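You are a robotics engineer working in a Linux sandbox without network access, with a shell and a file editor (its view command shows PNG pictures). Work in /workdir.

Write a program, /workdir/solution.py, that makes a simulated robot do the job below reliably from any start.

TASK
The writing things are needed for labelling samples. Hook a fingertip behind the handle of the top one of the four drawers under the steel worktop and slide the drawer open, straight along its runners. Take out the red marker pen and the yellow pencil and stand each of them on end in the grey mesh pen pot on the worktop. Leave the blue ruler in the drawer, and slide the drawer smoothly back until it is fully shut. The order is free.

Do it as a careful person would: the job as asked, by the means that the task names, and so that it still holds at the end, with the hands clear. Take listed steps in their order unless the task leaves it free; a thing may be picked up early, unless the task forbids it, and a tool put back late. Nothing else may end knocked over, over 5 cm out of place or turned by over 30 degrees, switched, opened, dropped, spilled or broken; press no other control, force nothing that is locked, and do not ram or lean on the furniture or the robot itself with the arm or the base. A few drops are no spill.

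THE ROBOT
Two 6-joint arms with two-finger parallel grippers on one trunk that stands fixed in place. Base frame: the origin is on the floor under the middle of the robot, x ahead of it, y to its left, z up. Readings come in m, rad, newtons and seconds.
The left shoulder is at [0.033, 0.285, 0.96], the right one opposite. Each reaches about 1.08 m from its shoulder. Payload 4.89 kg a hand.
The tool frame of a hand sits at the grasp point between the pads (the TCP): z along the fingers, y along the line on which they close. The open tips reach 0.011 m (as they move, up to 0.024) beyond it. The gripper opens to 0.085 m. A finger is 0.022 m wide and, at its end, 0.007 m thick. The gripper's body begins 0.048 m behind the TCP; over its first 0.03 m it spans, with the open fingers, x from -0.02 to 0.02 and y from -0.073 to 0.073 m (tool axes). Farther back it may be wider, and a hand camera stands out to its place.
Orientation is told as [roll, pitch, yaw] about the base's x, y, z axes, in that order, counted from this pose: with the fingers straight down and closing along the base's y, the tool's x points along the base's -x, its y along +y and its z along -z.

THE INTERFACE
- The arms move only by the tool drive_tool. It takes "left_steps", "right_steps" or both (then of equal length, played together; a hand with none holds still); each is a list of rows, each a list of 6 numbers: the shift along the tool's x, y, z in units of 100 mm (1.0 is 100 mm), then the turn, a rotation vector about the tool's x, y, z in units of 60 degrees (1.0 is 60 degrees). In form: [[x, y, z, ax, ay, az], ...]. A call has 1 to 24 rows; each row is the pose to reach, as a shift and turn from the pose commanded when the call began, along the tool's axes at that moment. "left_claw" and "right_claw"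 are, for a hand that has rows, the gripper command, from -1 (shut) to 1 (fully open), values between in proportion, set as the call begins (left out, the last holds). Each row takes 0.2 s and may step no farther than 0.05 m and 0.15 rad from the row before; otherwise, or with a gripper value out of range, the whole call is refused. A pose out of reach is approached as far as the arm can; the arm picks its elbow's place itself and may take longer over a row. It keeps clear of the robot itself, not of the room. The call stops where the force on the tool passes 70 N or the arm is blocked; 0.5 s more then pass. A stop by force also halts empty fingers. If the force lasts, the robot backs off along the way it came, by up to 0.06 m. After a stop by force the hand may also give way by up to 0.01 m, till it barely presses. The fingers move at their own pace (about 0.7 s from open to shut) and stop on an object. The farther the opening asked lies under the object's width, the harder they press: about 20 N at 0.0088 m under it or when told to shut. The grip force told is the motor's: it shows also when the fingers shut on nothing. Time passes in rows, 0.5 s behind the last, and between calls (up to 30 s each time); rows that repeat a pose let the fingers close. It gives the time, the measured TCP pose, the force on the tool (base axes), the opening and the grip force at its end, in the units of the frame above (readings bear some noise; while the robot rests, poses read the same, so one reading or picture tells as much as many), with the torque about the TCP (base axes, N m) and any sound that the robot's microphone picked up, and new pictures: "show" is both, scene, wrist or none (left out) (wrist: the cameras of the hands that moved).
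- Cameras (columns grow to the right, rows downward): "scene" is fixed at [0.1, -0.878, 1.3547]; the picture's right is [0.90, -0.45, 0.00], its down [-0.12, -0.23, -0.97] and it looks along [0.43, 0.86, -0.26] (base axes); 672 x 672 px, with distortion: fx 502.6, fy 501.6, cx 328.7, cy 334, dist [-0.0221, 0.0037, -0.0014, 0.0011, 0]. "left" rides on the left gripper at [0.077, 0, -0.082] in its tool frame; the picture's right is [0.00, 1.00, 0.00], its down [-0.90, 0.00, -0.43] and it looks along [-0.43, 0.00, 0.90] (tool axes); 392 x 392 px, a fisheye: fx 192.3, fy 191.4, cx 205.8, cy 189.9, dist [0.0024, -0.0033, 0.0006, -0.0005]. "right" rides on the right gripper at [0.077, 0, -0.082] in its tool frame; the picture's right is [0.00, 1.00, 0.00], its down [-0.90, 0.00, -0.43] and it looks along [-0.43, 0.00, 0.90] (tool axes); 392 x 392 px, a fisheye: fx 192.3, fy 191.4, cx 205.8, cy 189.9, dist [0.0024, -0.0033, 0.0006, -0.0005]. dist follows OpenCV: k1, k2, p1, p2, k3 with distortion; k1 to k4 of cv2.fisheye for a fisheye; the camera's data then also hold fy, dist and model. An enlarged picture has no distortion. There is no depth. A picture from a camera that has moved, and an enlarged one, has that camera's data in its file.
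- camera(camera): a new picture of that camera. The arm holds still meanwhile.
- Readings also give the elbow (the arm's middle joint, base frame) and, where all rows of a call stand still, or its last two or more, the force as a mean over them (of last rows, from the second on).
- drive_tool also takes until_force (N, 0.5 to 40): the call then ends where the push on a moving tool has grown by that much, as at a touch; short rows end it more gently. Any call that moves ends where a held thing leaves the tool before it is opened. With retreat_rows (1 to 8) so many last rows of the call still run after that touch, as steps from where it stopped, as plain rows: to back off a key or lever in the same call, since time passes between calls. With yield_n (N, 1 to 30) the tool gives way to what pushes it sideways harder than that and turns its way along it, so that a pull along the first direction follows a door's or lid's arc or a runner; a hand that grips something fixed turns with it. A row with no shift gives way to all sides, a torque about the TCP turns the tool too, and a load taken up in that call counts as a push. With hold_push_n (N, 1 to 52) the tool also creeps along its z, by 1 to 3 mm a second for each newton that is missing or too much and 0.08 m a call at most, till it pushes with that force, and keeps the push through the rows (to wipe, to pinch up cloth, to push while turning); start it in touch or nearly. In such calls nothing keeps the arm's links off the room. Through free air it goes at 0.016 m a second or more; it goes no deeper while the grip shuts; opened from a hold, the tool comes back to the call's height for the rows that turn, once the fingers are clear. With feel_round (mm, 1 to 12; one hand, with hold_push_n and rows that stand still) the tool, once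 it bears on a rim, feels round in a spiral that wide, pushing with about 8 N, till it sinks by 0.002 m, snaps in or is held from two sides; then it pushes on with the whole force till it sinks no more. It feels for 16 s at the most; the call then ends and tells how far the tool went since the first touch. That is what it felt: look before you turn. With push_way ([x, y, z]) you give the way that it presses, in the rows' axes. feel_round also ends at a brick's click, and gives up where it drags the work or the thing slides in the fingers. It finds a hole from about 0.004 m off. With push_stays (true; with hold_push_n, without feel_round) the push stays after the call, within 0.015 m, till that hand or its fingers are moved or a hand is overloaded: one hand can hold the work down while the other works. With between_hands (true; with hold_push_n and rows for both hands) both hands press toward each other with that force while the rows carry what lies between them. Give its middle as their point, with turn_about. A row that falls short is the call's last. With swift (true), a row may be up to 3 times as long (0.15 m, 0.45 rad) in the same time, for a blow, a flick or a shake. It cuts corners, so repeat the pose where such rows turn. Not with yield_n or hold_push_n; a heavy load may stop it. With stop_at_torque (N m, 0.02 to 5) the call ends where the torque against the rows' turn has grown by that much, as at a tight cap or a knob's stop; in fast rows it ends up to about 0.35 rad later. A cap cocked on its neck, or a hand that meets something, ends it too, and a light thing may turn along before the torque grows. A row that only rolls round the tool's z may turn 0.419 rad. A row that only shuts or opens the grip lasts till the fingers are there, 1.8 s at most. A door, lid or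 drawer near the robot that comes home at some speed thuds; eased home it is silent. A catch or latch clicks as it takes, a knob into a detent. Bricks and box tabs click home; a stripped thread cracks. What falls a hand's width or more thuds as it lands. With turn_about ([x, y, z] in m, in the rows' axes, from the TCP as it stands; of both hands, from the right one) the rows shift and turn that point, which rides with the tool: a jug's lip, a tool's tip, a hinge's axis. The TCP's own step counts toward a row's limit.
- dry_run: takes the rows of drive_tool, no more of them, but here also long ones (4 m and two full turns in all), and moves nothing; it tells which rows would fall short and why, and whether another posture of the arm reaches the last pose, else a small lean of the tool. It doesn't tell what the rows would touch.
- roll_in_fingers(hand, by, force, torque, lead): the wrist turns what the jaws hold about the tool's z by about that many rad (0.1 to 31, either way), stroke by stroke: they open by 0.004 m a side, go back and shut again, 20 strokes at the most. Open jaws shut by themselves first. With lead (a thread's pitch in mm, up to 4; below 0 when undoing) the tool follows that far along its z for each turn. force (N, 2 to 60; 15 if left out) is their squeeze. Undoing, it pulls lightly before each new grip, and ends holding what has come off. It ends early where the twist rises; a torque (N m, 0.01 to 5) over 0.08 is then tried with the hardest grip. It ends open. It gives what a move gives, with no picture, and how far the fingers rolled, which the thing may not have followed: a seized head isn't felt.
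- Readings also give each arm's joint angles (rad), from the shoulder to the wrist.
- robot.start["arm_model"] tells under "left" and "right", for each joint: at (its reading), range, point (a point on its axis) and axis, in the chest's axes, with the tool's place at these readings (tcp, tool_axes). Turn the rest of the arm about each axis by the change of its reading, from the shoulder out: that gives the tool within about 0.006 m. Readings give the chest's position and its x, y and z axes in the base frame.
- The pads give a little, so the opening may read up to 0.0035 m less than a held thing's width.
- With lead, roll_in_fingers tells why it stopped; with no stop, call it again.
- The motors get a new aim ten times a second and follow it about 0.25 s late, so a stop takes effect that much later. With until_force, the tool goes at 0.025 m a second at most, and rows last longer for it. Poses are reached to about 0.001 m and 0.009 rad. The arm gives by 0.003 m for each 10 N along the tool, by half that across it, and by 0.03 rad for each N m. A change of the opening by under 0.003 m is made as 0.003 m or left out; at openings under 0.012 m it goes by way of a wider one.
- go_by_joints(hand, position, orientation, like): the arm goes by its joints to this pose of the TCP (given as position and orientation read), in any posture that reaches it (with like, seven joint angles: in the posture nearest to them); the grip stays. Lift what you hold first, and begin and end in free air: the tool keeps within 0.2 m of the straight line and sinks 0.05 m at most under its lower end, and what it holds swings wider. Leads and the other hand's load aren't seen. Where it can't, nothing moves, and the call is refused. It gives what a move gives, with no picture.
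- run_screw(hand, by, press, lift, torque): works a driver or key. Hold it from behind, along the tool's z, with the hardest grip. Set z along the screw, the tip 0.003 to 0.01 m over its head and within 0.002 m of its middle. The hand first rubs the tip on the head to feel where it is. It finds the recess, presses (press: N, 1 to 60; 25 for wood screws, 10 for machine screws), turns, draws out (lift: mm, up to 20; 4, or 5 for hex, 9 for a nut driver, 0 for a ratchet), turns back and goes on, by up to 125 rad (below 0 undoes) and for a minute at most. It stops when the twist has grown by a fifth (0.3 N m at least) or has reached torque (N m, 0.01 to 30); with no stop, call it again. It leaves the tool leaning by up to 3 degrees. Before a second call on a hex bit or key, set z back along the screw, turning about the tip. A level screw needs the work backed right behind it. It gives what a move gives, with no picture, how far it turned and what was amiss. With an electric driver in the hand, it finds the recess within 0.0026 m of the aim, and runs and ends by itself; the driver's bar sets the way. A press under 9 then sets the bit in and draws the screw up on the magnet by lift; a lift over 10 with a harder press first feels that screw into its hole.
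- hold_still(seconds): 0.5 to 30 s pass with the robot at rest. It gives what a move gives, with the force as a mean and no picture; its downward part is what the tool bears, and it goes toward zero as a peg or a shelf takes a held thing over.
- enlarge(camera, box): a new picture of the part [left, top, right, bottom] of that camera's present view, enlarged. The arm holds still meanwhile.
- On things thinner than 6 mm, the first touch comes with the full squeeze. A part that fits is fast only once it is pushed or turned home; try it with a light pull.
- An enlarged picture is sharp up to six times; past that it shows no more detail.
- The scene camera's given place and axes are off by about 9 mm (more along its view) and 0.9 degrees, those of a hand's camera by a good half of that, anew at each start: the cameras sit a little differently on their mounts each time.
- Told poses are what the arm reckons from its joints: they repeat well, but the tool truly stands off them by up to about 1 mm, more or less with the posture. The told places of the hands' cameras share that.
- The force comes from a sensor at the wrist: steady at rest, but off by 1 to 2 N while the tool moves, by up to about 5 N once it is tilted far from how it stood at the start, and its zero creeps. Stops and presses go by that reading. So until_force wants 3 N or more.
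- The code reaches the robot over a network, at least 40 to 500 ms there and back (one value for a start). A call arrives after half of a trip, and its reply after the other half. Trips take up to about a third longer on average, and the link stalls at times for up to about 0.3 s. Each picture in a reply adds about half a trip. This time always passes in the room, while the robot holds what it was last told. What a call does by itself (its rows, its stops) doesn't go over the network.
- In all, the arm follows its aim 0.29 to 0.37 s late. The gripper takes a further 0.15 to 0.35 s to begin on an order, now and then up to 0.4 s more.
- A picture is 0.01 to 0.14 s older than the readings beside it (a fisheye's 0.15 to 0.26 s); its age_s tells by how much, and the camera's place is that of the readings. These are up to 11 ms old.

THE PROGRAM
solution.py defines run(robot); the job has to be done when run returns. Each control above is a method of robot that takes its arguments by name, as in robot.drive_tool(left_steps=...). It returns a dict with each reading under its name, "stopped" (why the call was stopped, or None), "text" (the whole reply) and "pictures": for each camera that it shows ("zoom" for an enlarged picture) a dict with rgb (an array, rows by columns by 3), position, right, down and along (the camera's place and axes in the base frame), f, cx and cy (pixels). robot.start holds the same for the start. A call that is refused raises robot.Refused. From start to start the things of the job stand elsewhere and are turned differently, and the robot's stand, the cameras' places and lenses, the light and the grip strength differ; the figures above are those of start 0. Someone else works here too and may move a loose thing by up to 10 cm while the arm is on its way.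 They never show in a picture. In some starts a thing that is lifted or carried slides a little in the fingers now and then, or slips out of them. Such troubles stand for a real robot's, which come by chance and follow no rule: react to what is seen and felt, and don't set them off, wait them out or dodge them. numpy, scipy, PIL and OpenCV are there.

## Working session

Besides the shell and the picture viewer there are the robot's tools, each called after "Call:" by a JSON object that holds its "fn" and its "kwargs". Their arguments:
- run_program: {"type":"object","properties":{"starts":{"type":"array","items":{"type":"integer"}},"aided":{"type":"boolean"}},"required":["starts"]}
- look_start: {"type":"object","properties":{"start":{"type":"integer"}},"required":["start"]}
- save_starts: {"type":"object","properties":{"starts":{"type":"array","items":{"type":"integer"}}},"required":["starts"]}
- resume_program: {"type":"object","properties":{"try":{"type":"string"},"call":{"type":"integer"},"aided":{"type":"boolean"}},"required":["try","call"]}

Start 0 reads:
time: 0.0
left_position: [0.4246, 0.2117, 1.2504]
left_orientation: [0.0, -0.002, 0.002]
left_wrist_force: [0.0, 0.0, 0.0]
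left_ft_torque: [0.0, 0.0, 0.0]
left_finger_gap: 0.0852
left_finger_force: 0.1
left_joint angles: [0.195, -0.183, 0.0, 1.457, 1.276, 1.571, 0.197]
left_elbow: [-0.017, 0.428, 1.3778]
right_position: [0.3609, -0.1431, 1.3175]
right_orientation: [0.003, 0.0, -0.002]
right_wrist_force: [0.0, 0.0, 0.0]
right_ft_torque: [0.0, 0.0, 0.0]
right_finger_gap: 0.0852
right_finger_force: 0.0
right_joint angles: [0.408, -0.148, 0.0, 1.244, 1.098, 1.569, 0.41]
right_elbow: [0.0001, -0.4391, 1.38]
chest position: [0.0, -0.0001, 0.96]
chest axes: [[1.0, 0.0, 0.0], [0.0, 1.0, 0.0], [0.0, 0.0, 1.0]]
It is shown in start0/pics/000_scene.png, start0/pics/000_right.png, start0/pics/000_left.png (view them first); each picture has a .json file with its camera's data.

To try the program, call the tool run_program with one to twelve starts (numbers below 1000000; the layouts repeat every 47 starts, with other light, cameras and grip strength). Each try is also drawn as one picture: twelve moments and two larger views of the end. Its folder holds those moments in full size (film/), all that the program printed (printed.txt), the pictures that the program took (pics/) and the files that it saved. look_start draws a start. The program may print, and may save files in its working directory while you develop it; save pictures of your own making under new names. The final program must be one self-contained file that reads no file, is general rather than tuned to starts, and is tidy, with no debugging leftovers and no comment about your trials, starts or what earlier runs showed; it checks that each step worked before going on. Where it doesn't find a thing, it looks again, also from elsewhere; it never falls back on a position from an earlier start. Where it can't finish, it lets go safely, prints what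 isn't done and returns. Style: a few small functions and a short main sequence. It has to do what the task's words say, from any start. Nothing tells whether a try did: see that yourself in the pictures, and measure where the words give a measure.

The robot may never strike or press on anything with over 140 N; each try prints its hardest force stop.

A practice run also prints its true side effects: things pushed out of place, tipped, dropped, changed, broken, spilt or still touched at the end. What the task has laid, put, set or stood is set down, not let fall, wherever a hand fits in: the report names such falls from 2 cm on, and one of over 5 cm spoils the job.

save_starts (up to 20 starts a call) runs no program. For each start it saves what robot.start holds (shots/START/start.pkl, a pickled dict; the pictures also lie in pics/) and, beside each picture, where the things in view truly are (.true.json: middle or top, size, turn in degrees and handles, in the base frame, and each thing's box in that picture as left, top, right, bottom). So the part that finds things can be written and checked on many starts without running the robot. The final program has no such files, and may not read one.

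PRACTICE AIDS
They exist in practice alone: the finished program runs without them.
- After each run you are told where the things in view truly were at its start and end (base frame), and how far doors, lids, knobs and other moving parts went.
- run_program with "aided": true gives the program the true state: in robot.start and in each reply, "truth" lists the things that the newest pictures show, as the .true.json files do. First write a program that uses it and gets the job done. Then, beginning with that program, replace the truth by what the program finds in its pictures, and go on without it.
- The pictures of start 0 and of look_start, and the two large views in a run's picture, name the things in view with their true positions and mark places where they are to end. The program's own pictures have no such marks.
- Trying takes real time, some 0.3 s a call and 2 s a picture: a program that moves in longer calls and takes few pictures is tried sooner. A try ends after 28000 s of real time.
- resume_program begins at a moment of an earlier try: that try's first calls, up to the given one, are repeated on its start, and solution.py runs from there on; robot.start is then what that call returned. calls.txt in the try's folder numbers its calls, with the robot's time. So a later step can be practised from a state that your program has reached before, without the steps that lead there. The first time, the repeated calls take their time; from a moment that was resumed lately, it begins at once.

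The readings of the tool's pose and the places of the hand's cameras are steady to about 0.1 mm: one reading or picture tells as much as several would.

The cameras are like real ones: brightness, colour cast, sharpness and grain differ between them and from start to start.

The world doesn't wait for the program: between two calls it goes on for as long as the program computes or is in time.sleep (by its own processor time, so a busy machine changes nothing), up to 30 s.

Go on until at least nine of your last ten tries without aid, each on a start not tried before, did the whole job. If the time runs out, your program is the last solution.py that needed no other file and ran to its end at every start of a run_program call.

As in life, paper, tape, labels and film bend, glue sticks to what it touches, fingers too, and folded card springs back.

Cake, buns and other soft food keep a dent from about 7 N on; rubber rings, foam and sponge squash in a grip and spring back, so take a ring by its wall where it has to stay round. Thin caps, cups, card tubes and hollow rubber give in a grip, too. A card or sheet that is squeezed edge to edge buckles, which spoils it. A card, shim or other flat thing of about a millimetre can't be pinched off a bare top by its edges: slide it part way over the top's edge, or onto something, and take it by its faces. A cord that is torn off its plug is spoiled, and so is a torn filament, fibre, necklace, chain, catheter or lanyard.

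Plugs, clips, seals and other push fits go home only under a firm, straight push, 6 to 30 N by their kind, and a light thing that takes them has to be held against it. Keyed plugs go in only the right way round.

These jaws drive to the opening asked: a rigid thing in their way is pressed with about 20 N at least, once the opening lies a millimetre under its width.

```bash
cd /workdir; ls -laR . | head -50; cat start0/pics/*.json; nproc; free -g; python3 -V
```

```text
.:
total 16
drwxr-xr-x  4 agent agent 4096 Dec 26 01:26 .
drwxr-xr-x 22 root  root  4096 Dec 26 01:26 ..
drwxr-xr-x  2 agent agent 4096 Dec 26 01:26 pics
drwxr-xr-x  3 agent agent 4096 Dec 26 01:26 start0

./pics:
total 8
drwxr-xr-x 2 agent agent 4096 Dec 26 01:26 .
drwxr-xr-x 4 agent agent 4096 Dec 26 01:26 ..

./start0:
total 12
drwxr-xr-x 3 agent agent 4096 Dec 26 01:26 .
drwxr-xr-x 4 agent agent 4096 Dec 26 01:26 ..
drwxr-xr-x 2 agent agent 4096 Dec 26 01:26 pics

./start0/pics:
total 988
drwxr-xr-x 2 agent agent   4096 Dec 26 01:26 .
drwxr-xr-x 3 agent agent   4096 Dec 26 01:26 ..
-rw-r--r-- 1 agent agent    268 Jan  1  1970 000_left.json
-rw-r--r-- 1 agent agent 223989 Jan  1  1970 000_left.png
-rw-r--r-- 1 agent agent    273 Jan  1  1970 000_right.json
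-rw-r--r-- 1 agent agent 197385 Jan  1  1970 000_right.png
-rw-r--r-- 1 agent agent    272 Jan  1  1970 000_scene.json
-rw-r--r-- 1 agent agent 561268 Jan  1  1970 000_scene.png
{"position": [0.3476, 0.2117, 1.3326], "right": [-0.0018, 1.0, -0.001], "down": [0.902, 0.0021, 0.4317], "along": [0.4317, -0.0, -0.902], "f": 192.3, "cx": 205.8, "cy": 189.9, "fy": 191.4, "dist": [0.0024, -0.0033, 0.0006, -0.0005], "model": "fisheye", "age_s": 0.215}{"position": [0.2843, -0.1428, 1.3998], "right": [0.0017, 1.0, 0.0024], "down": [0.9026, -0.0026, 0.4306], "along": [0.4306, 0.0015, -0.9026], "f": 192.3, "cx": 205.8, "cy": 189.9, "fy": 191.4, "dist": [0.0024, -0.0033, 0.0006, -0.0005], "model": "fisheye", "age_s": 0.183}{"position": [0.1, -0.878, 1.3547], "right": [0.8955, -0.445, 0.0], "down": [-0.1164, -0.2341, -0.9652], "along": [0.4296, 0.8644, -0.2615], "f": 502.6, "cx": 328.7, "cy": 334.0, "fy": 501.6, "dist": [-0.0221, 0.0037, -0.0014, 0.0011, 0], "model": "radial", "age_s": 0.05}2
               total        used        free      shared  buff/cache   available
Mem:               3           0           3           0           0           3
Swap:              0           0           0
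Python 3.13.15
```

View /workdir/start0/pics/000_scene.png

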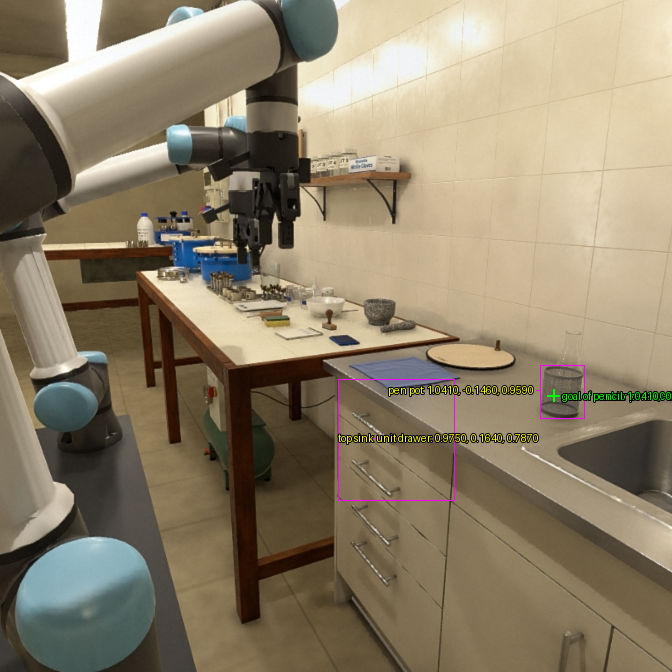

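View /workdir/start0/pics/000_right.png

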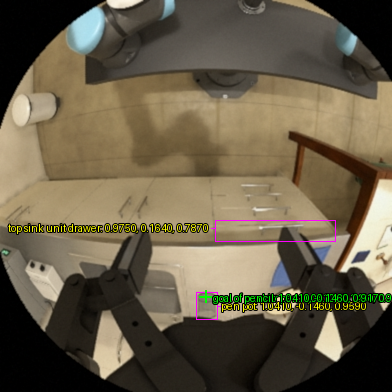

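View /workdir/start0/pics/000_left.png

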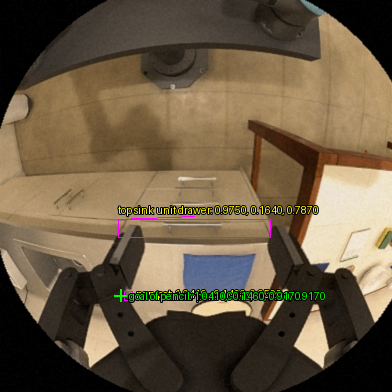

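Call:
{"fn": "save_starts", "kwargs": {"starts": [0,1,2,3,4,5,6,7,8,9,10,11,12,13,14,15,16,17,18,19]}}

```text
shots/0: start.pkl, pics/000_scene.true.json, pics/000_right.true.json, pics/000_left.true.json
shots/1: start.pkl, pics/000_scene.true.json, pics/000_right.true.json, pics/000_left.true.json
shots/2: start.pkl, pics/000_scene.true.json, pics/000_right.true.json, pics/000_left.true.json
shots/3: start.pkl, pics/000_scene.true.json, pics/000_right.true.json, pics/000_left.true.json
shots/4: start.pkl, pics/000_scene.true.json, pics/000_right.true.json, pics/000_left.true.json
shots/5: start.pkl, pics/000_scene.true.json, pics/000_right.true.json, pics/000_left.true.json
shots/6: start.pkl, pics/000_scene.true.json, pics/000_right.true.json, pics/000_left.true.json
shots/7: start.pkl, pics/000_scene.true.json, pics/000_right.true.json, pics/000_left.true.json
shots/8: start.pkl, pics/000_scene.true.json, pics/000_right.true.json, pics/000_left.true.json
shots/9: start.pkl, pics/000_scene.true.json, pics/000_right.true.json, pics/000_left.true.json
shots/10: start.pkl, pics/000_scene.true.json, pics/000_right.true.json, pics/000_left.true.json
shots/11: start.pkl, pics/000_scene.true.json, pics/000_right.true.json, pics/000_left.true.json
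shots/12: start.pkl, pics/000_scene.true.json, pics/000_right.true.json, pics/000_left.true.json
shots/13: start.pkl, pics/000_scene.true.json, pics/000_right.true.json, pics/000_left.true.json
shots/14: start.pkl, pics/000_scene.true.json, pics/000_right.true.json, pics/000_left.true.json
shots/15: start.pkl, pics/000_scene.true.json, pics/000_right.true.json, pics/000_left.true.json
shots/16: start.pkl, pics/000_scene.true.json, pics/000_right.true.json, pics/000_left.true.json
shots/17: start.pkl, pics/000_scene.true.json, pics/000_right.true.json, pics/000_left.true.json
shots/18: start.pkl, pics/000_scene.true.json, pics/000_right.true.json, pics/000_left.true.json
shots/19: start.pkl, pics/000_scene.true.json, pics/000_right.true.json, pics/000_left.true.json
```

```bash
cd /workdir; ls shots/0 shots/0/pics; for c in scene right left; do cat shots/0/pics/000_$c.true.json; echo; done; python3 -c "
import pickle,numpy as np
s=pickle.load(open('shots/0/start.pkl','rb'))
for k,v in s.items():
    if k=='pictures':
        for c,p in v.items():
            print(c,{a:(b if a!='rgb' else b.shape) for a,b in p.items()})
    else: print(k,repr(v))
"; pip list 2>/dev/null
```

```text
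shots/0:
pics
start.pkl

shots/0/pics:
000_left.json
000_left.png
000_left.true.json
000_right.json
000_right.png
000_right.true.json
000_scene.json
000_scene.png
000_scene.true.json
{"time_s": 0.0, "things": [{"name": "top sink unit drawer", "centre": [0.975, 0.164, 0.787], "handles": [[0.73, 0.164, 0.805]], "moves": "slides", "axis": [-1.0, 0.0, 0.0], "now": 0.0, "shut_open": [0.0, 0.475], "box": [338, 379, 454, 500]}, {"name": "pen pot", "centre": [1.041, -0.146, 0.959], "size": [0.08, 0.08, 0.098], "yaw": -99.0, "tilt": 0, "foot_top_z": [0.91, 1.008], "box": [540, 365, 584, 418]}]}
{"time_s": 0.0, "things": [{"name": "top sink unit drawer", "centre": [0.975, 0.164, 0.787], "handles": [[0.73, 0.164, 0.805]], "moves": "slides", "axis": [-1.0, 0.0, 0.0], "now": 0.0, "shut_open": [0.0, 0.475], "box": [215, 220, 335, 241]}, {"name": "pen pot", "centre": [1.041, -0.146, 0.959], "size": [0.08, 0.08, 0.098], "yaw": -99.0, "tilt": 0, "foot_top_z": [0.91, 1.008], "box": [196, 292, 217, 319]}]}
{"time_s": 0.0, "things": [{"name": "top sink unit drawer", "centre": [0.975, 0.164, 0.787], "handles": [[0.73, 0.164, 0.805]], "moves": "slides", "axis": [-1.0, 0.0, 0.0], "now": 0.0, "shut_open": [0.0, 0.475], "box": [118, 219, 270, 237]}, {"name": "pen pot", "centre": [1.041, -0.146, 0.959], "size": [0.08, 0.08, 0.098], "yaw": -99.0, "tilt": 0, "foot_top_z": [0.91, 1.008], "box": [124, 291, 132, 300]}]}
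stopped None
text 'time: 0.0\nleft_position: [0.4246, 0.2117, 1.2504]\nleft_orientation: [0.0, -0.002, 0.002]\nleft_wrist_force: [0.0, 0.0, 0.0]\nleft_ft_torque: [0.0, 0.0, 0.0]\nleft_finger_gap: 0.0852\nleft_finger_force: 0.1\nleft_joint angles: [0.195, -0.183, 0.0, 1.457, 1.276, 1.571, 0.197]\nleft_elbow: [-0.017, 0.428, 1.3778]\nright_position: [0.3609, -0.1431, 1.3175]\nright_orientation: [0.003, 0.0, -0.002]\nright_wrist_force: [0.0, 0.0, 0.0]\nright_ft_torque: [0.0, 0.0, 0.0]\nright_finger_gap: 0.0852\nright_finger_force: 0.0\nright_joint angles: [0.408, -0.148, 0.0, 1.244, 1.098, 1.569, 0.41]\nright_elbow: [0.0001, -0.4391, 1.38]\nchest position: [0.0, -0.0001, 0.96]\nchest axes: [[1.0, 0.0, 0.0], [0.0, 1.0, 0.0], [0.0, 0.0, 1.0]]'
time 0.0
left_position [0.4246, 0.2117, 1.2504]
left_orientation [0.0, -0.002, 0.002]
left_wrist_force [0.0, 0.0, 0.0]
left_ft_torque [0.0, 0.0, 0.0]
left_finger_gap 0.0852
left_finger_force 0.1
left_joint angles [0.195, -0.183, 0.0, 1.457, 1.276, 1.571, 0.197]
left_elbow [-0.017, 0.428, 1.3778]
right_position [0.3609, -0.1431, 1.3175]
right_orientation [0.003, 0.0, -0.002]
right_wrist_force [0.0, 0.0, 0.0]
right_ft_torque [0.0, 0.0, 0.0]
right_finger_gap 0.0852
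right_finger_force 0.0
right_joint angles [0.408, -0.148, 0.0, 1.244, 1.098, 1.569, 0.41]
right_elbow [0.0001, -0.4391, 1.38]
chest position [0.0, -0.0001, 0.96]
chest axes [[1.0, 0.0, 0.0], [0.0, 1.0, 0.0], [0.0, 0.0, 1.0]]
scene {'position': array([ 0.1   , -0.878 ,  1.3547]), 'right': array([ 0.8955, -0.445 ,  0.    ]), 'down': array([-0.1164, -0.2341, -0.9652]), 'along': array([ 0.4296,  0.8644, -0.2615]), 'f': 502.6, 'cx': 328.7, 'cy': 334.0, 'fy': 501.6, 'dist': array([-0.0221,  0.0037, -0.0014,  0.0011,  0.    ]), 'model': 'radial', 'age_s': 0.05, 'rgb': (672, 672, 3)}
right {'position': array([ 0.2843, -0.1428,  1.3998]), 'right': array([0.0017, 1.    , 0.0024]), 'down': array([ 0.9026, -0.0026,  0.4306]), 'along': array([ 0.4306,  0.0015, -0.9026]), 'f': 192.3, 'cx': 205.8, 'cy': 189.9, 'fy': 191.4, 'dist': array([ 0.0024, -0.0033,  0.0006, -0.0005]), 'model': 'fisheye', 'age_s': 0.183, 'rgb': (392, 392, 3)}
left {'position': array([0.3476, 0.2117, 1.3326]), 'right': array([-0.0018,  1.    , -0.001 ]), 'down': array([0.902 , 0.0021, 0.4317]), 'along': array([ 0.4317, -0.    , -0.902 ]), 'f': 192.3, 'cx': 205.8, 'cy': 189.9, 'fy': 191.4, 'dist': array([ 0.0024, -0.0033,  0.0006, -0.0005]), 'model': 'fisheye', 'age_s': 0.215, 'rgb': (392, 392, 3)}
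arm_model {'left': {'at': [0.19478, -0.18291, 0.0, 1.45787, 1.27618, 1.57115, 0.1967], 'range': [[-2.96706, 2.96706], [-1.65806, 1.95477], [0.0, 0.0], [0.03491, 2.86234], [-1.15192, 4.76475], [-2.96706, 2.96706], [-3.05433, 3.05433]], 'point': [[0.06, 0.42, 0.0], [0.0333, 0.2846, 0.0], [0.0333, 0.2846, 0.0], [-0.0172, 0.4281, 0.4179], [0.3506, 0.3555, 0.5322], [0.3261, 0.2309, 0.5322], [0.4243, 0.2115, 0.4323]], 'axis': [[0.0, 0.0, -1.0], [0.1936, 0.9811, 0.0], [0.0, 0.0, 0.0], [0.1936, 0.9811, 0.0], [-0.1936, -0.9811, 0.0], [0.9811, -0.1936, 0.0012], [-0.0013, 0.0, 1.0]], 'slides': [False, False, False, False, False, False, False], 'tcp': [0.4245, 0.2116, 0.2903], 'tool_axes': [[-1.0, -0.0019, -0.0013], [-0.0019, 1.0, 0.0], [0.0013, 0.0, -1.0]]}, 'right': {'at': [0.40806, -0.14853, 0.0, 1.24477, 1.09729, 1.56818, 0.4098], 'range': [[-2.96706, 2.96706], [-1.65806, 1.95477], [0.0, 0.0], [0.03491, 2.86234], [-1.15192, 4.76475], [-2.96706, 2.96706], [-3.05433, 3.05433]], 'point': [[0.06, -0.42, 0.0], [0.0052, -0.2933, 0.0], [0.0052, -0.2933, 0.0], [-0.0005, -0.4385, 0.4203], [0.3196, -0.3001, 0.5995], [0.2692, -0.1836, 0.5995], [0.3609, -0.1436, 0.4996]], 'axis': [[0.0, 0.0, 1.0], [-0.3969, 0.9179, 0.0], [0.0, 0.0, 0.0], [-0.3969, 0.9179, 0.0], [0.3969, -0.9179, 0.0], [-0.9179, -0.3969, -0.0011], [0.0, 0.0028, -1.0]], 'slides': [False, False, False, False, False, False, False], 'tcp': [0.3609, -0.1432, 0.3575], 'tool_axes': [[-1.0, 0.0016, 0.0], [0.0016, 1.0, 0.0028], [0.0, 0.0028, -1.0]]}}
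```

Call:
{"fn": "save_starts", "kwargs": {"starts": [20,21,22,23,24,25,26,27,28,29,30,31,32,33,34,35,36,37,38,39]}}

```text
shots/20: start.pkl, pics/000_scene.true.json, pics/000_right.true.json, pics/000_left.true.json
shots/21: start.pkl, pics/000_scene.true.json, pics/000_right.true.json, pics/000_left.true.json
shots/22: start.pkl, pics/000_scene.true.json, pics/000_right.true.json, pics/000_left.true.json
shots/23: start.pkl, pics/000_scene.true.json, pics/000_right.true.json, pics/000_left.true.json
shots/24: start.pkl, pics/000_scene.true.json, pics/000_right.true.json, pics/000_left.true.json
shots/25: start.pkl, pics/000_scene.true.json, pics/000_right.true.json, pics/000_left.true.json
shots/26: start.pkl, pics/000_scene.true.json, pics/000_right.true.json, pics/000_left.true.json
shots/27: start.pkl, pics/000_scene.true.json, pics/000_right.true.json, pics/000_left.true.json
shots/28: start.pkl, pics/000_scene.true.json, pics/000_right.true.json, pics/000_left.true.json
shots/29: start.pkl, pics/000_scene.true.json, pics/000_right.true.json, pics/000_left.true.json
shots/30: start.pkl, pics/000_scene.true.json, pics/000_right.true.json, pics/000_left.true.json
shots/31: start.pkl, pics/000_scene.true.json, pics/000_right.true.json, pics/000_left.true.json
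shots/32: start.pkl, pics/000_scene.true.json, pics/000_right.true.json, pics/000_left.true.json
shots/33: start.pkl, pics/000_scene.true.json, pics/000_right.true.json, pics/000_left.true.json
shots/34: start.pkl, pics/000_scene.true.json, pics/000_right.true.json, pics/000_left.true.json
shots/35: start.pkl, pics/000_scene.true.json, pics/000_right.true.json, pics/000_left.true.json
shots/36: start.pkl, pics/000_scene.true.json, pics/000_right.true.json, pics/000_left.true.json
shots/37: start.pkl, pics/000_scene.true.json, pics/000_right.true.json, pics/000_left.true.json
shots/38: start.pkl, pics/000_scene.true.json, pics/000_right.true.json, pics/000_left.true.json
shots/39: start.pkl, pics/000_scene.true.json, pics/000_right.true.json, pics/000_left.true.json
```

Call:
{"fn": "save_starts", "kwargs": {"starts": [40,41,42,43,44,45,46]}}

```text
shots/40: start.pkl, pics/000_scene.true.json, pics/000_right.true.json, pics/000_left.true.json
shots/41: start.pkl, pics/000_scene.true.json, pics/000_right.true.json, pics/000_left.true.json
shots/42: start.pkl, pics/000_scene.true.json, pics/000_right.true.json, pics/000_left.true.json
shots/43: start.pkl, pics/000_scene.true.json, pics/000_right.true.json, pics/000_left.true.json
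shots/44: start.pkl, pics/000_scene.true.json, pics/000_right.true.json, pics/000_left.true.json
shots/45: start.pkl, pics/000_scene.true.json, pics/000_right.true.json, pics/000_left.true.json
shots/46: start.pkl, pics/000_scene.true.json, pics/000_right.true.json, pics/000_left.true.json
```

```bash
cd /workdir; python3 -c "
import pickle,json,numpy as np
for i in range(47):
    s=pickle.load(open(f'shots/{i}/start.pkl','rb'))
    th={}
    for c in ['scene','left','right']:
        for t in json.load(open(f'shots/{i}/pics/000_{c}.true.json'))['things']:
            th.setdefault(t['name'],t)
    d=th.get('top sink unit drawer');p=th.get('pen pot')
    print(i,d['handles'],d['axis'],d['now'],d['shut_open'],p and p['centre'],p and p['size'],np.round(s['pictures']['scene']['position'],2),np.round(s['pictures']['scene']['along'],2),np.round(s['left_position'],2),np.round(s['right_position'],2),np.round(s['chest position'],2),[k for k in th if k not in ('top sink unit drawer','pen pot')])
"
python3 -c "
from PIL import Image
import pickle
for k in range(3):
    im=Image.new('RGB',(448*4,448*4))
    for j in range(16):
        i=k*16+j
        if i>46: break
        s=pickle.load(open(f'shots/{i}/start.pkl','rb'))
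        im.paste(Image.fromarray(s['pictures']['scene']['rgb']).resize((448,448)),((j%4)*448,(j//4)*448))
    im.save(f'/tmp/m{k}.png')
"; python3 -c "import scipy,cv2,numpy;print(scipy.__version__,cv2.__version__,numpy.__version__)"; python3 -c "import torch"; python3 -c "import sklearn"; python3 -c "import matplotlib"
```

```text
0 [[0.73, 0.164, 0.805]] [-1.0, 0.0, 0.0] 0.0 [0.0, 0.475] [1.041, -0.146, 0.959] [0.08, 0.08, 0.098] [ 0.1  -0.88  1.35] [ 0.43  0.86 -0.26] [0.42 0.21 1.25] [ 0.36 -0.14  1.32] [ 0.   -0.    0.96] []
1 [[0.78, 0.114, 0.805]] [-1.0, 0.0, 0.0] 0.0 [0.0, 0.475] [0.88, -0.184, 0.959] [0.08, 0.08, 0.098] [-0.03 -0.76  1.34] [ 0.64  0.72 -0.26] [0.42 0.21 1.26] [ 0.46 -0.13  1.23] [0.   0.   0.96] []
2 [[0.703, -0.541, 0.805]] [-0.71, 0.71, 0.0] 0.0 [0.0, 0.475] [0.744, -0.756, 0.959] [0.08, 0.08, 0.098] [0.86 0.5  1.25] [-0.37 -0.91 -0.19] [ 0.38 -0.06  1.2 ] [ 0.5  -0.56  1.23] [ 0.   -0.    0.96] []
3 [[0.88, 0.114, 0.805]] [-1.0, 0.0, 0.0] 0.0 [0.0, 0.475] [1.05, -0.163, 0.959] [0.08, 0.08, 0.098] [ 0.16 -0.73  1.27] [ 0.56  0.8  -0.21] [0.35 0.18 1.29] [ 0.36 -0.13  1.27] [ 0.   -0.    0.96] []
4 [[0.844, 0.024, 0.805]] [-0.71, 0.71, 0.0] 0.0 [0.0, 0.475] [0.721, -0.259, 0.959] [0.08, 0.08, 0.098] [0.62 0.93 1.19] [-0.06 -0.98 -0.18] [0.36 0.13 1.31] [ 0.37 -0.12  1.27] [ 0.   -0.    0.96] []
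5 [[0.73, 0.164, 0.805]] [-1.0, 0.0, 0.0] 0.0 [0.0, 0.475] [0.791, -0.099, 0.959] [0.08, 0.08, 0.098] [-0.11  1.16  1.3 ] [ 0.49 -0.85 -0.21] [0.5  0.26 1.24] [ 0.36 -0.15  1.27] [-0.   -0.    0.96] []
6 [[0.915, 0.024, 0.805]] [-0.71, 0.71, 0.0] 0.0 [0.0, 0.475] [0.796, -0.321, 0.959] [0.08, 0.08, 0.098] [0.66 0.94 1.3 ] [ 0.   -0.96 -0.29] [0.44 0.18 1.26] [ 0.43 -0.19  1.27] [0.   0.   0.96] []
7 [[0.73, 0.064, 0.805]] [-1.0, 0.0, 0.0] 0.0 [0.0, 0.475] [0.956, -0.228, 0.959] [0.08, 0.08, 0.098] [0.14 0.86 1.33] [ 0.36 -0.89 -0.29] [0.34 0.18 1.32] [ 0.37 -0.12  1.28] [0.   0.   0.96] []
8 [[0.73, -0.036, 0.805]] [-1.0, 0.0, 0.0] 0.0 [0.0, 0.475] [0.994, -0.141, 0.959] [0.08, 0.08, 0.098] [ 0.08 -0.89  1.31] [ 0.48  0.84 -0.24] [0.37 0.12 1.31] [ 0.4  -0.25  1.29] [-0.    0.    0.96] []
9 [[0.93, 0.114, 0.805]] [-1.0, 0.0, 0.0] 0.0 [0.0, 0.475] [0.965, -0.145, 0.959] [0.08, 0.08, 0.098] [ 0.62 -0.97  1.36] [ 0.1   0.96 -0.27] [0.35 0.17 1.33] [ 0.45 -0.16  1.24] [-0.   -0.    0.96] []
10 [[0.68, 0.114, 0.805]] [-1.0, 0.0, 0.0] 0.0 [0.0, 0.475] [0.944, -0.025, 0.959] [0.08, 0.08, 0.098] [ 0.13 -0.69  1.42] [ 0.42  0.82 -0.38] [0.35 0.18 1.3 ] [ 0.36 -0.13  1.26] [-0.    0.    0.96] []
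11 [[0.58, -0.086, 0.805]] [-1.0, 0.0, 0.0] 0.0 [0.0, 0.475] [0.931, -0.244, 0.959] [0.08, 0.08, 0.098] [ 0.29 -0.98  1.41] [ 0.22  0.9  -0.39] [0.39 0.04 1.23] [ 0.4  -0.25  1.29] [ 0.   -0.    0.96] []
12 [[0.78, 0.014, 0.805]] [-1.0, 0.0, 0.0] 0.0 [0.0, 0.475] [1.068, -0.151, 0.959] [0.08, 0.08, 0.098] [0.24 0.87 1.39] [ 0.32 -0.89 -0.34] [0.45 0.14 1.2 ] [ 0.43 -0.2   1.25] [-0.   -0.    0.96] []
13 [[0.68, 0.014, 0.805]] [-1.0, 0.0, 0.0] 0.0 [0.0, 0.475] [0.728, -0.194, 0.959] [0.08, 0.08, 0.098] [-0.1  -0.74  1.37] [ 0.67  0.68 -0.3 ] [0.45 0.14 1.2 ] [ 0.35 -0.17  1.3 ] [-0.   -0.    0.96] []
14 [[0.73, 0.164, 0.805]] [-1.0, 0.0, 0.0] 0.0 [0.0, 0.475] [0.946, -0.076, 0.959] [0.08, 0.08, 0.098] [ 0.08 -0.79  1.45] [ 0.42  0.83 -0.35] [0.49 0.27 1.23] [ 0.46 -0.13  1.22] [ 0.   -0.    0.96] []
15 [[0.774, 0.024, 0.805]] [-0.71, 0.71, 0.0] 0.0 [0.0, 0.475] [0.666, -0.327, 0.959] [0.08, 0.08, 0.098] [1.08 0.86 1.34] [-0.54 -0.78 -0.33] [0.51 0.24 1.23] [ 0.37 -0.12  1.26] [-0.    0.    0.96] []
16 [[0.915, 0.095, 0.805]] [-0.71, 0.71, 0.0] 0.0 [0.0, 0.475] [0.955, -0.305, 0.959] [0.08, 0.08, 0.098] [1.16 0.84 1.28] [-0.51 -0.82 -0.27] [0.42 0.23 1.28] [ 0.46 -0.12  1.23] [ 0.   -0.    0.96] []
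17 [[0.88, 0.114, 0.805]] [-1.0, 0.0, 0.0] 0.0 [0.0, 0.475] [1.009, -0.209, 0.959] [0.08, 0.08, 0.098] [0.33 0.82 1.38] [ 0.31 -0.89 -0.34] [0.42 0.22 1.25] [ 0.44 -0.18  1.24] [0.   0.   0.96] []
18 [[0.68, 0.114, 0.805]] [-1.0, 0.0, 0.0] 0.0 [0.0, 0.475] [0.73, -0.262, 0.959] [0.08, 0.08, 0.098] [0.12 0.8  1.24] [ 0.32 -0.92 -0.23] [0.42 0.21 1.27] [ 0.37 -0.12  1.3 ] [-0.    0.    0.96] []
19 [[0.68, 0.114, 0.805]] [-1.0, 0.0, 0.0] 0.0 [0.0, 0.475] [0.786, -0.083, 0.959] [0.08, 0.08, 0.098] [-0.08  0.75  1.3 ] [ 0.54 -0.8  -0.26] [0.35 0.17 1.29] [ 0.37 -0.1   1.31] [-0.    0.    0.96] []
20 [[0.73, 0.164, 0.805]] [-1.0, 0.0, 0.0] 0.0 [0.0, 0.475] [0.903, -0.164, 0.959] [0.08, 0.08, 0.098] [-0.06 -0.75  1.44] [ 0.63  0.7  -0.34] [0.35 0.17 1.31] [ 0.45 -0.16  1.24] [0.   0.   0.96] []
21 [[0.68, 0.114, 0.805]] [-1.0, 0.0, 0.0] 0.0 [0.0, 0.475] [1.004, -0.131, 0.959] [0.08, 0.08, 0.098] [ 0.25 -0.91  1.31] [ 0.28  0.93 -0.25] [0.47 0.31 1.24] [ 0.37 -0.12  1.27] [-0.    0.    0.96] []
22 [[0.73, 0.064, 0.805]] [-1.0, 0.0, 0.0] 0.0 [0.0, 0.475] [0.805, -0.159, 0.959] [0.08, 0.08, 0.098] [0.06 1.15 1.57] [ 0.32 -0.87 -0.37] [0.44 0.18 1.24] [ 0.44 -0.17  1.26] [-0.    0.    0.96] []
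23 [[0.88, 0.164, 0.805]] [-1.0, 0.0, 0.0] 0.0 [0.0, 0.475] [0.966, -0.027, 0.959] [0.08, 0.08, 0.098] [ 0.16 -0.77  1.35] [ 0.44  0.86 -0.27] [0.41 0.24 1.26] [ 0.37 -0.12  1.28] [ 0.   -0.    0.96] []
24 [[0.88, 0.114, 0.805]] [-1.0, 0.0, 0.0] 0.0 [0.0, 0.475] [0.974, -0.134, 0.959] [0.08, 0.08, 0.098] [0.74 0.96 1.39] [-0.1  -0.94 -0.33] [0.42 0.21 1.28] [ 0.35 -0.17  1.31] [-0.    0.    0.96] []
25 [[0.93, 0.064, 0.805]] [-1.0, 0.0, 0.0] 0.0 [0.0, 0.475] [0.976, -0.211, 0.959] [0.08, 0.08, 0.098] [ 0.5  -0.96  1.33] [ 0.23  0.94 -0.24] [0.53 0.2  1.2 ] [ 0.44 -0.19  1.26] [0.   0.   0.96] []
26 [[0.83, 0.114, 0.805]] [-1.0, 0.0, 0.0] 0.0 [0.0, 0.475] [0.974, -0.138, 0.959] [0.08, 0.08, 0.098] [0.11 0.77 1.27] [ 0.48 -0.84 -0.25] [0.41 0.25 1.28] [ 0.36 -0.13  1.29] [-0.    0.    0.96] []
27 [[0.78, 0.014, 0.805]] [-1.0, 0.0, 0.0] 0.0 [0.0, 0.475] [0.945, -0.137, 0.959] [0.08, 0.08, 0.098] [ 0.45 -1.    1.22] [ 0.18  0.97 -0.16] [0.36 0.15 1.29] [ 0.42 -0.22  1.28] [0.   0.   0.96] []
28 [[0.78, 0.114, 0.805]] [-1.0, 0.0, 0.0] 0.0 [0.0, 0.475] [0.971, -0.242, 0.959] [0.08, 0.08, 0.098] [0.01 0.75 1.26] [ 0.54 -0.8  -0.25] [0.4  0.26 1.28] [ 0.52 -0.2   1.2 ] [-0.    0.    0.96] []
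29 [[0.73, -0.036, 0.805]] [-1.0, 0.0, 0.0] 0.0 [0.0, 0.475] [0.897, -0.24, 0.959] [0.08, 0.08, 0.098] [0.05 0.72 1.21] [ 0.46 -0.87 -0.17] [0.38 0.09 1.28] [ 0.48 -0.29  1.26] [0.   0.   0.96] []
30 [[0.73, 0.064, 0.805]] [-1.0, 0.0, 0.0] 0.0 [0.0, 0.475] [0.945, -0.062, 0.959] [0.08, 0.08, 0.098] [-0.05  0.75  1.22] [ 0.55 -0.81 -0.18] [0.42 0.22 1.26] [ 0.38 -0.1   1.24] [ 0.   -0.    0.96] []
31 [[0.78, 0.114, 0.805]] [-1.0, 0.0, 0.0] 0.0 [0.0, 0.475] [0.993, -0.185, 0.959] [0.08, 0.08, 0.098] [ 0.51 -0.92  1.28] [ 0.17  0.96 -0.21] [0.48 0.28 1.25] [ 0.38 -0.09  1.3 ] [0.   0.   0.96] []
32 [[0.73, 0.064, 0.805]] [-1.0, 0.0, 0.0] 0.0 [0.0, 0.475] [0.792, -0.261, 0.959] [0.08, 0.08, 0.098] [ 0.55 -1.05  1.48] [ 0.    0.92 -0.4 ] [0.45 0.15 1.24] [ 0.44 -0.18  1.26] [ 0.   -0.    0.96] []
33 [[0.68, 0.014, 0.805]] [-1.0, 0.0, 0.0] 0.0 [0.0, 0.475] [0.886, -0.166, 0.959] [0.08, 0.08, 0.098] [-0.1  -0.7   1.27] [ 0.72  0.66 -0.23] [0.53 0.2  1.2 ] [ 0.43 -0.2   1.24] [0.   0.   0.96] ['microfibre cloth']
34 [[0.73, 0.064, 0.805]] [-1.0, 0.0, 0.0] 0.0 [0.0, 0.475] [0.969, -0.189, 0.959] [0.08, 0.08, 0.098] [-0.17  1.01  1.47] [ 0.5  -0.81 -0.31] [0.35 0.18 1.29] [ 0.36 -0.14  1.32] [-0.   -0.    0.96] []
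35 [[0.915, -0.117, 0.805]] [-0.71, 0.71, 0.0] 0.0 [0.0, 0.475] [0.918, -0.505, 0.959] [0.08, 0.08, 0.098] [1.26 0.63 1.28] [-0.6  -0.75 -0.26] [0.37 0.12 1.27] [ 0.42 -0.22  1.26] [-0.   -0.    0.96] []
36 [[0.83, 0.114, 0.805]] [-1.0, 0.0, 0.0] 0.0 [0.0, 0.475] [0.897, 0.011, 0.959] [0.08, 0.08, 0.098] [0.41 0.88 1.45] [ 0.17 -0.9  -0.39] [0.43 0.19 1.25] [ 0.44 -0.17  1.25] [0.   0.   0.96] []
37 [[0.68, 0.014, 0.805]] [-1.0, 0.0, 0.0] 0.0 [0.0, 0.475] [0.837, -0.176, 0.959] [0.08, 0.08, 0.098] [-0.04 -0.79  1.21] [ 0.64  0.75 -0.16] [0.36 0.14 1.28] [ 0.44 -0.17  1.26] [ 0.   -0.    0.96] []
38 [[0.78, 0.014, 0.805]] [-1.0, 0.0, 0.0] 0.0 [0.0, 0.475] [0.819, -0.129, 0.959] [0.08, 0.08, 0.098] [ 0.68 -0.9   1.38] [-0.12  0.93 -0.34] [0.37 0.11 1.24] [ 0.37 -0.13  1.29] [ 0.   -0.    0.96] []
39 [[0.738, -0.506, 0.805]] [-0.71, 0.71, 0.0] 0.0 [0.0, 0.475] [0.64, -0.783, 0.959] [0.08, 0.08, 0.098] [-0.46 -1.23  1.29] [ 0.79  0.59 -0.18] [ 0.38 -0.08  1.2 ] [ 0.5  -0.59  1.24] [-0.    0.    0.96] []
40 [[0.68, 0.114, 0.805]] [-1.0, 0.0, 0.0] 0.0 [0.0, 0.475] [0.784, -0.207, 0.959] [0.08, 0.08, 0.098] [ 0.18 -0.93  1.34] [ 0.33  0.92 -0.23] [0.33 0.2  1.33] [ 0.37 -0.1   1.26] [0.   0.   0.96] []
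41 [[0.68, 0.014, 0.805]] [-1.0, 0.0, 0.0] 0.0 [0.0, 0.475] [1.047, -0.134, 0.959] [0.08, 0.08, 0.098] [ 0.04 -0.78  1.25] [ 0.53  0.83 -0.2 ] [0.42 0.22 1.26] [ 0.36 -0.15  1.28] [ 0.   -0.    0.96] []
42 [[0.73, 0.164, 0.805]] [-1.0, 0.0, 0.0] 0.0 [0.0, 0.475] [1.003, 0.073, 0.959] [0.08, 0.08, 0.098] [-0.13 -0.97  1.33] [ 0.53  0.83 -0.19] [0.46 0.32 1.28] [ 0.37 -0.1   1.27] [-0.    0.    0.96] []
43 [[0.73, 0.164, 0.805]] [-1.0, 0.0, 0.0] 0.0 [0.0, 0.475] [0.944, -0.07, 0.959] [0.08, 0.08, 0.098] [ 0.13 -0.68  1.37] [ 0.47  0.83 -0.31] [0.46 0.32 1.26] [ 0.38 -0.1   1.25] [0.   0.   0.96] []
44 [[0.68, 0.114, 0.805]] [-1.0, 0.0, 0.0] 0.0 [0.0, 0.475] [0.736, -0.238, 0.959] [0.08, 0.08, 0.098] [-0.09 -0.73  1.42] [ 0.66  0.67 -0.33] [0.36 0.15 1.27] [ 0.36 -0.14  1.3 ] [0.   0.   0.96] []
45 [[0.986, 0.024, 0.805]] [-0.71, 0.71, 0.0] 0.0 [0.0, 0.475] [0.957, -0.304, 0.959] [0.08, 0.08, 0.098] [1.07 0.76 1.28] [-0.43 -0.85 -0.29] [0.51 0.24 1.23] [ 0.37 -0.13  1.32] [0.   0.   0.96] []
46 [[0.73, 0.064, 0.805]] [-1.0, 0.0, 0.0] 0.0 [0.0, 0.475] [0.969, -0.067, 0.959] [0.08, 0.08, 0.098] [ 0.12 -0.77  1.4 ] [ 0.45  0.82 -0.35] [0.43 0.2  1.25] [ 0.34 -0.18  1.3 ] [ 0.   -0.    0.96] []
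1.16.1 4.12.0 2.3.5Traceback (most recent call last):
  File "<string>", line 1, in <module>
    import torch
ModuleNotFoundError: No module named 'torch'
Traceback (most recent call last):
  File "<string>", line 1, in <module>
    import sklearn
ModuleNotFoundError: No module named 'sklearn'
Traceback (most recent call last):
  File "<string>", line 1, in <module>
    import matplotlib
ModuleNotFoundError: No module named 'matplotlib'
```

View /tmp/m0.png

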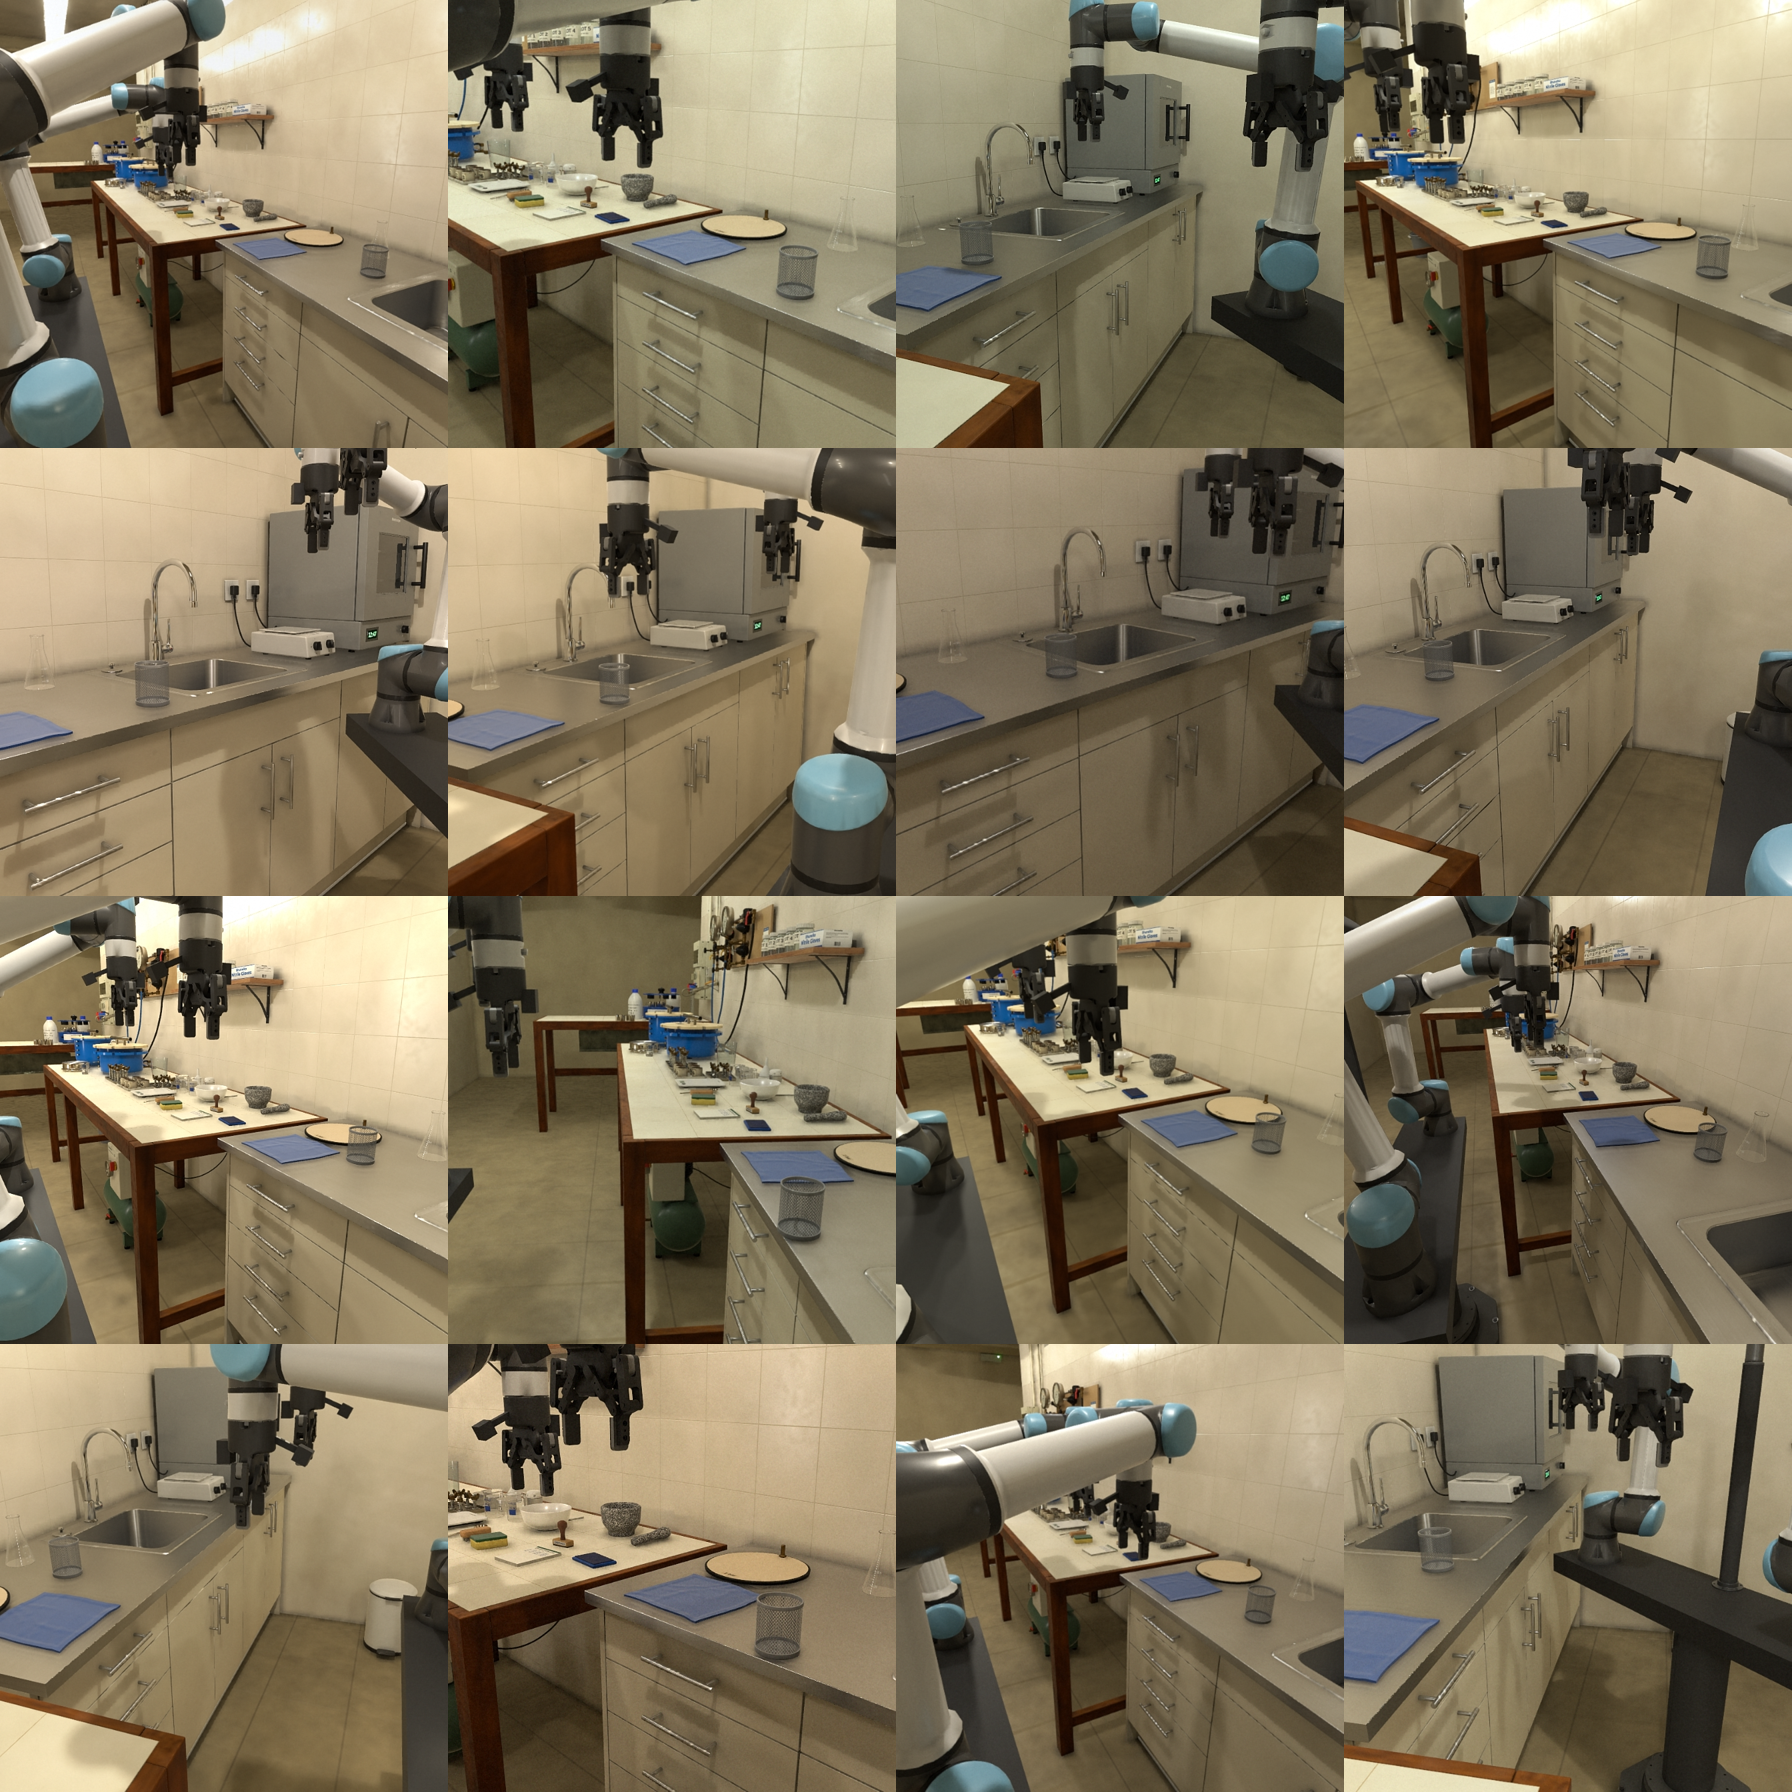

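```bash
mkdir -p /workdir/dev; cd /workdir; cat > dev/lib.py <<'EOF'
import numpy as np, cv2, pickle
from scipy.spatial.transform import Rotation as Rot
DOWN = np.diag([-1.0, 1.0, -1.0])
def rpy(r=0,p=0,y=0):
    return Rot.from_euler('xyz',[r,p,y],degrees=True).as_matrix()@DOWN
class Arm:
    def __init__(s,robot,side,st):
        s.robot=robot; s.side=side; s.st=st
    @property
    def p(s): return np.array(s.st['last'][s.side+'_position'])
    @property
    def R(s): return Rot.from_euler('xyz',s.st['last'][s.side+'_orientation']).as_matrix()@DOWN
    def rows(s,p,R,step=0.045,turn=0.14):
        d=s.R.T@(np.asarray(p)-s.p); w=Rot.from_matrix(s.R.T@R).as_rotvec()
        n=int(max(1,np.ceil(np.linalg.norm(d)/step),np.ceil(np.linalg.norm(w)/turn)))
        return [list(map(float,np.r_[d*10,w/(np.pi/3)]*(k/n))) for k in range(1,n+1)]
    def go(s,p=None,R=None,gap=None,step=0.045,turn=0.14,**kw):
        p=s.p if p is None else p; R=s.R if R is None else R
        while True:
            rows=s.rows(p,R,step,turn)
            a={s.side+'_steps':rows[:24]}
            if gap is not None: a[s.side+'_claw']=float(np.clip(gap/0.085*2-1,-1,1))
            r=s.robot.drive_tool(**a,**kw); s.st['last']=r
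            print('go',s.side,np.round(p,4),'->',np.round(s.p,4),'F',r[s.side+'_wrist_force'],'gap',r[s.side+'_finger_gap'],'stop',r['stopped'],'t',r['time'])
            if len(rows)<=24 or r['stopped']: return r
def keep(name,r):
    pickle.dump(r,open(name+'.pkl','wb'))
EOF
cat > dev/e1.py <<'EOF'
def run(robot):
    st={'last':robot.start}
    L=Arm(robot,'left',st);Rr=Arm(robot,'right',st)
    print(robot.start['truth'])
    r=L.go([0.62,0.164,1.10],rpy(),show='wrist');print(r['text']);print(r.keys())
    r=robot.enlarge(camera='left',box=[100,100,300,300]);keep('a1',r);print(r['text'])
    r=L.go([0.66,0.164,0.90],rpy(0,-20,0),show='wrist')
    r=robot.enlarge(camera='left',box=[0,0,392,392]);keep('a2',r)
    r=L.go([0.64,0.164,0.86],rpy(0,-0,0),show='wrist')
    r=robot.enlarge(camera='left',box=[50,50,350,350]);keep('a3',r)
    r=L.go([0.60,0.164,0.95],rpy(0,-0,0))
    r=L.go([0.60,0.164,0.95],rpy(0,-0,90))
    r=L.go([0.65,0.05,0.86],rpy(0,-0,90),show='both')
    r=robot.enlarge(camera='left',box=[0,50,250,300]);keep('a4',r)
    r=robot.enlarge(camera='scene',box=[300,340,460,500]);keep('a5',r)
    r=robot.enlarge(camera='scene',box=[505,330,617,442]);keep('a6',r)
EOF
cat dev/lib.py dev/e1.py > solution.py
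```

```text
(no output)
```

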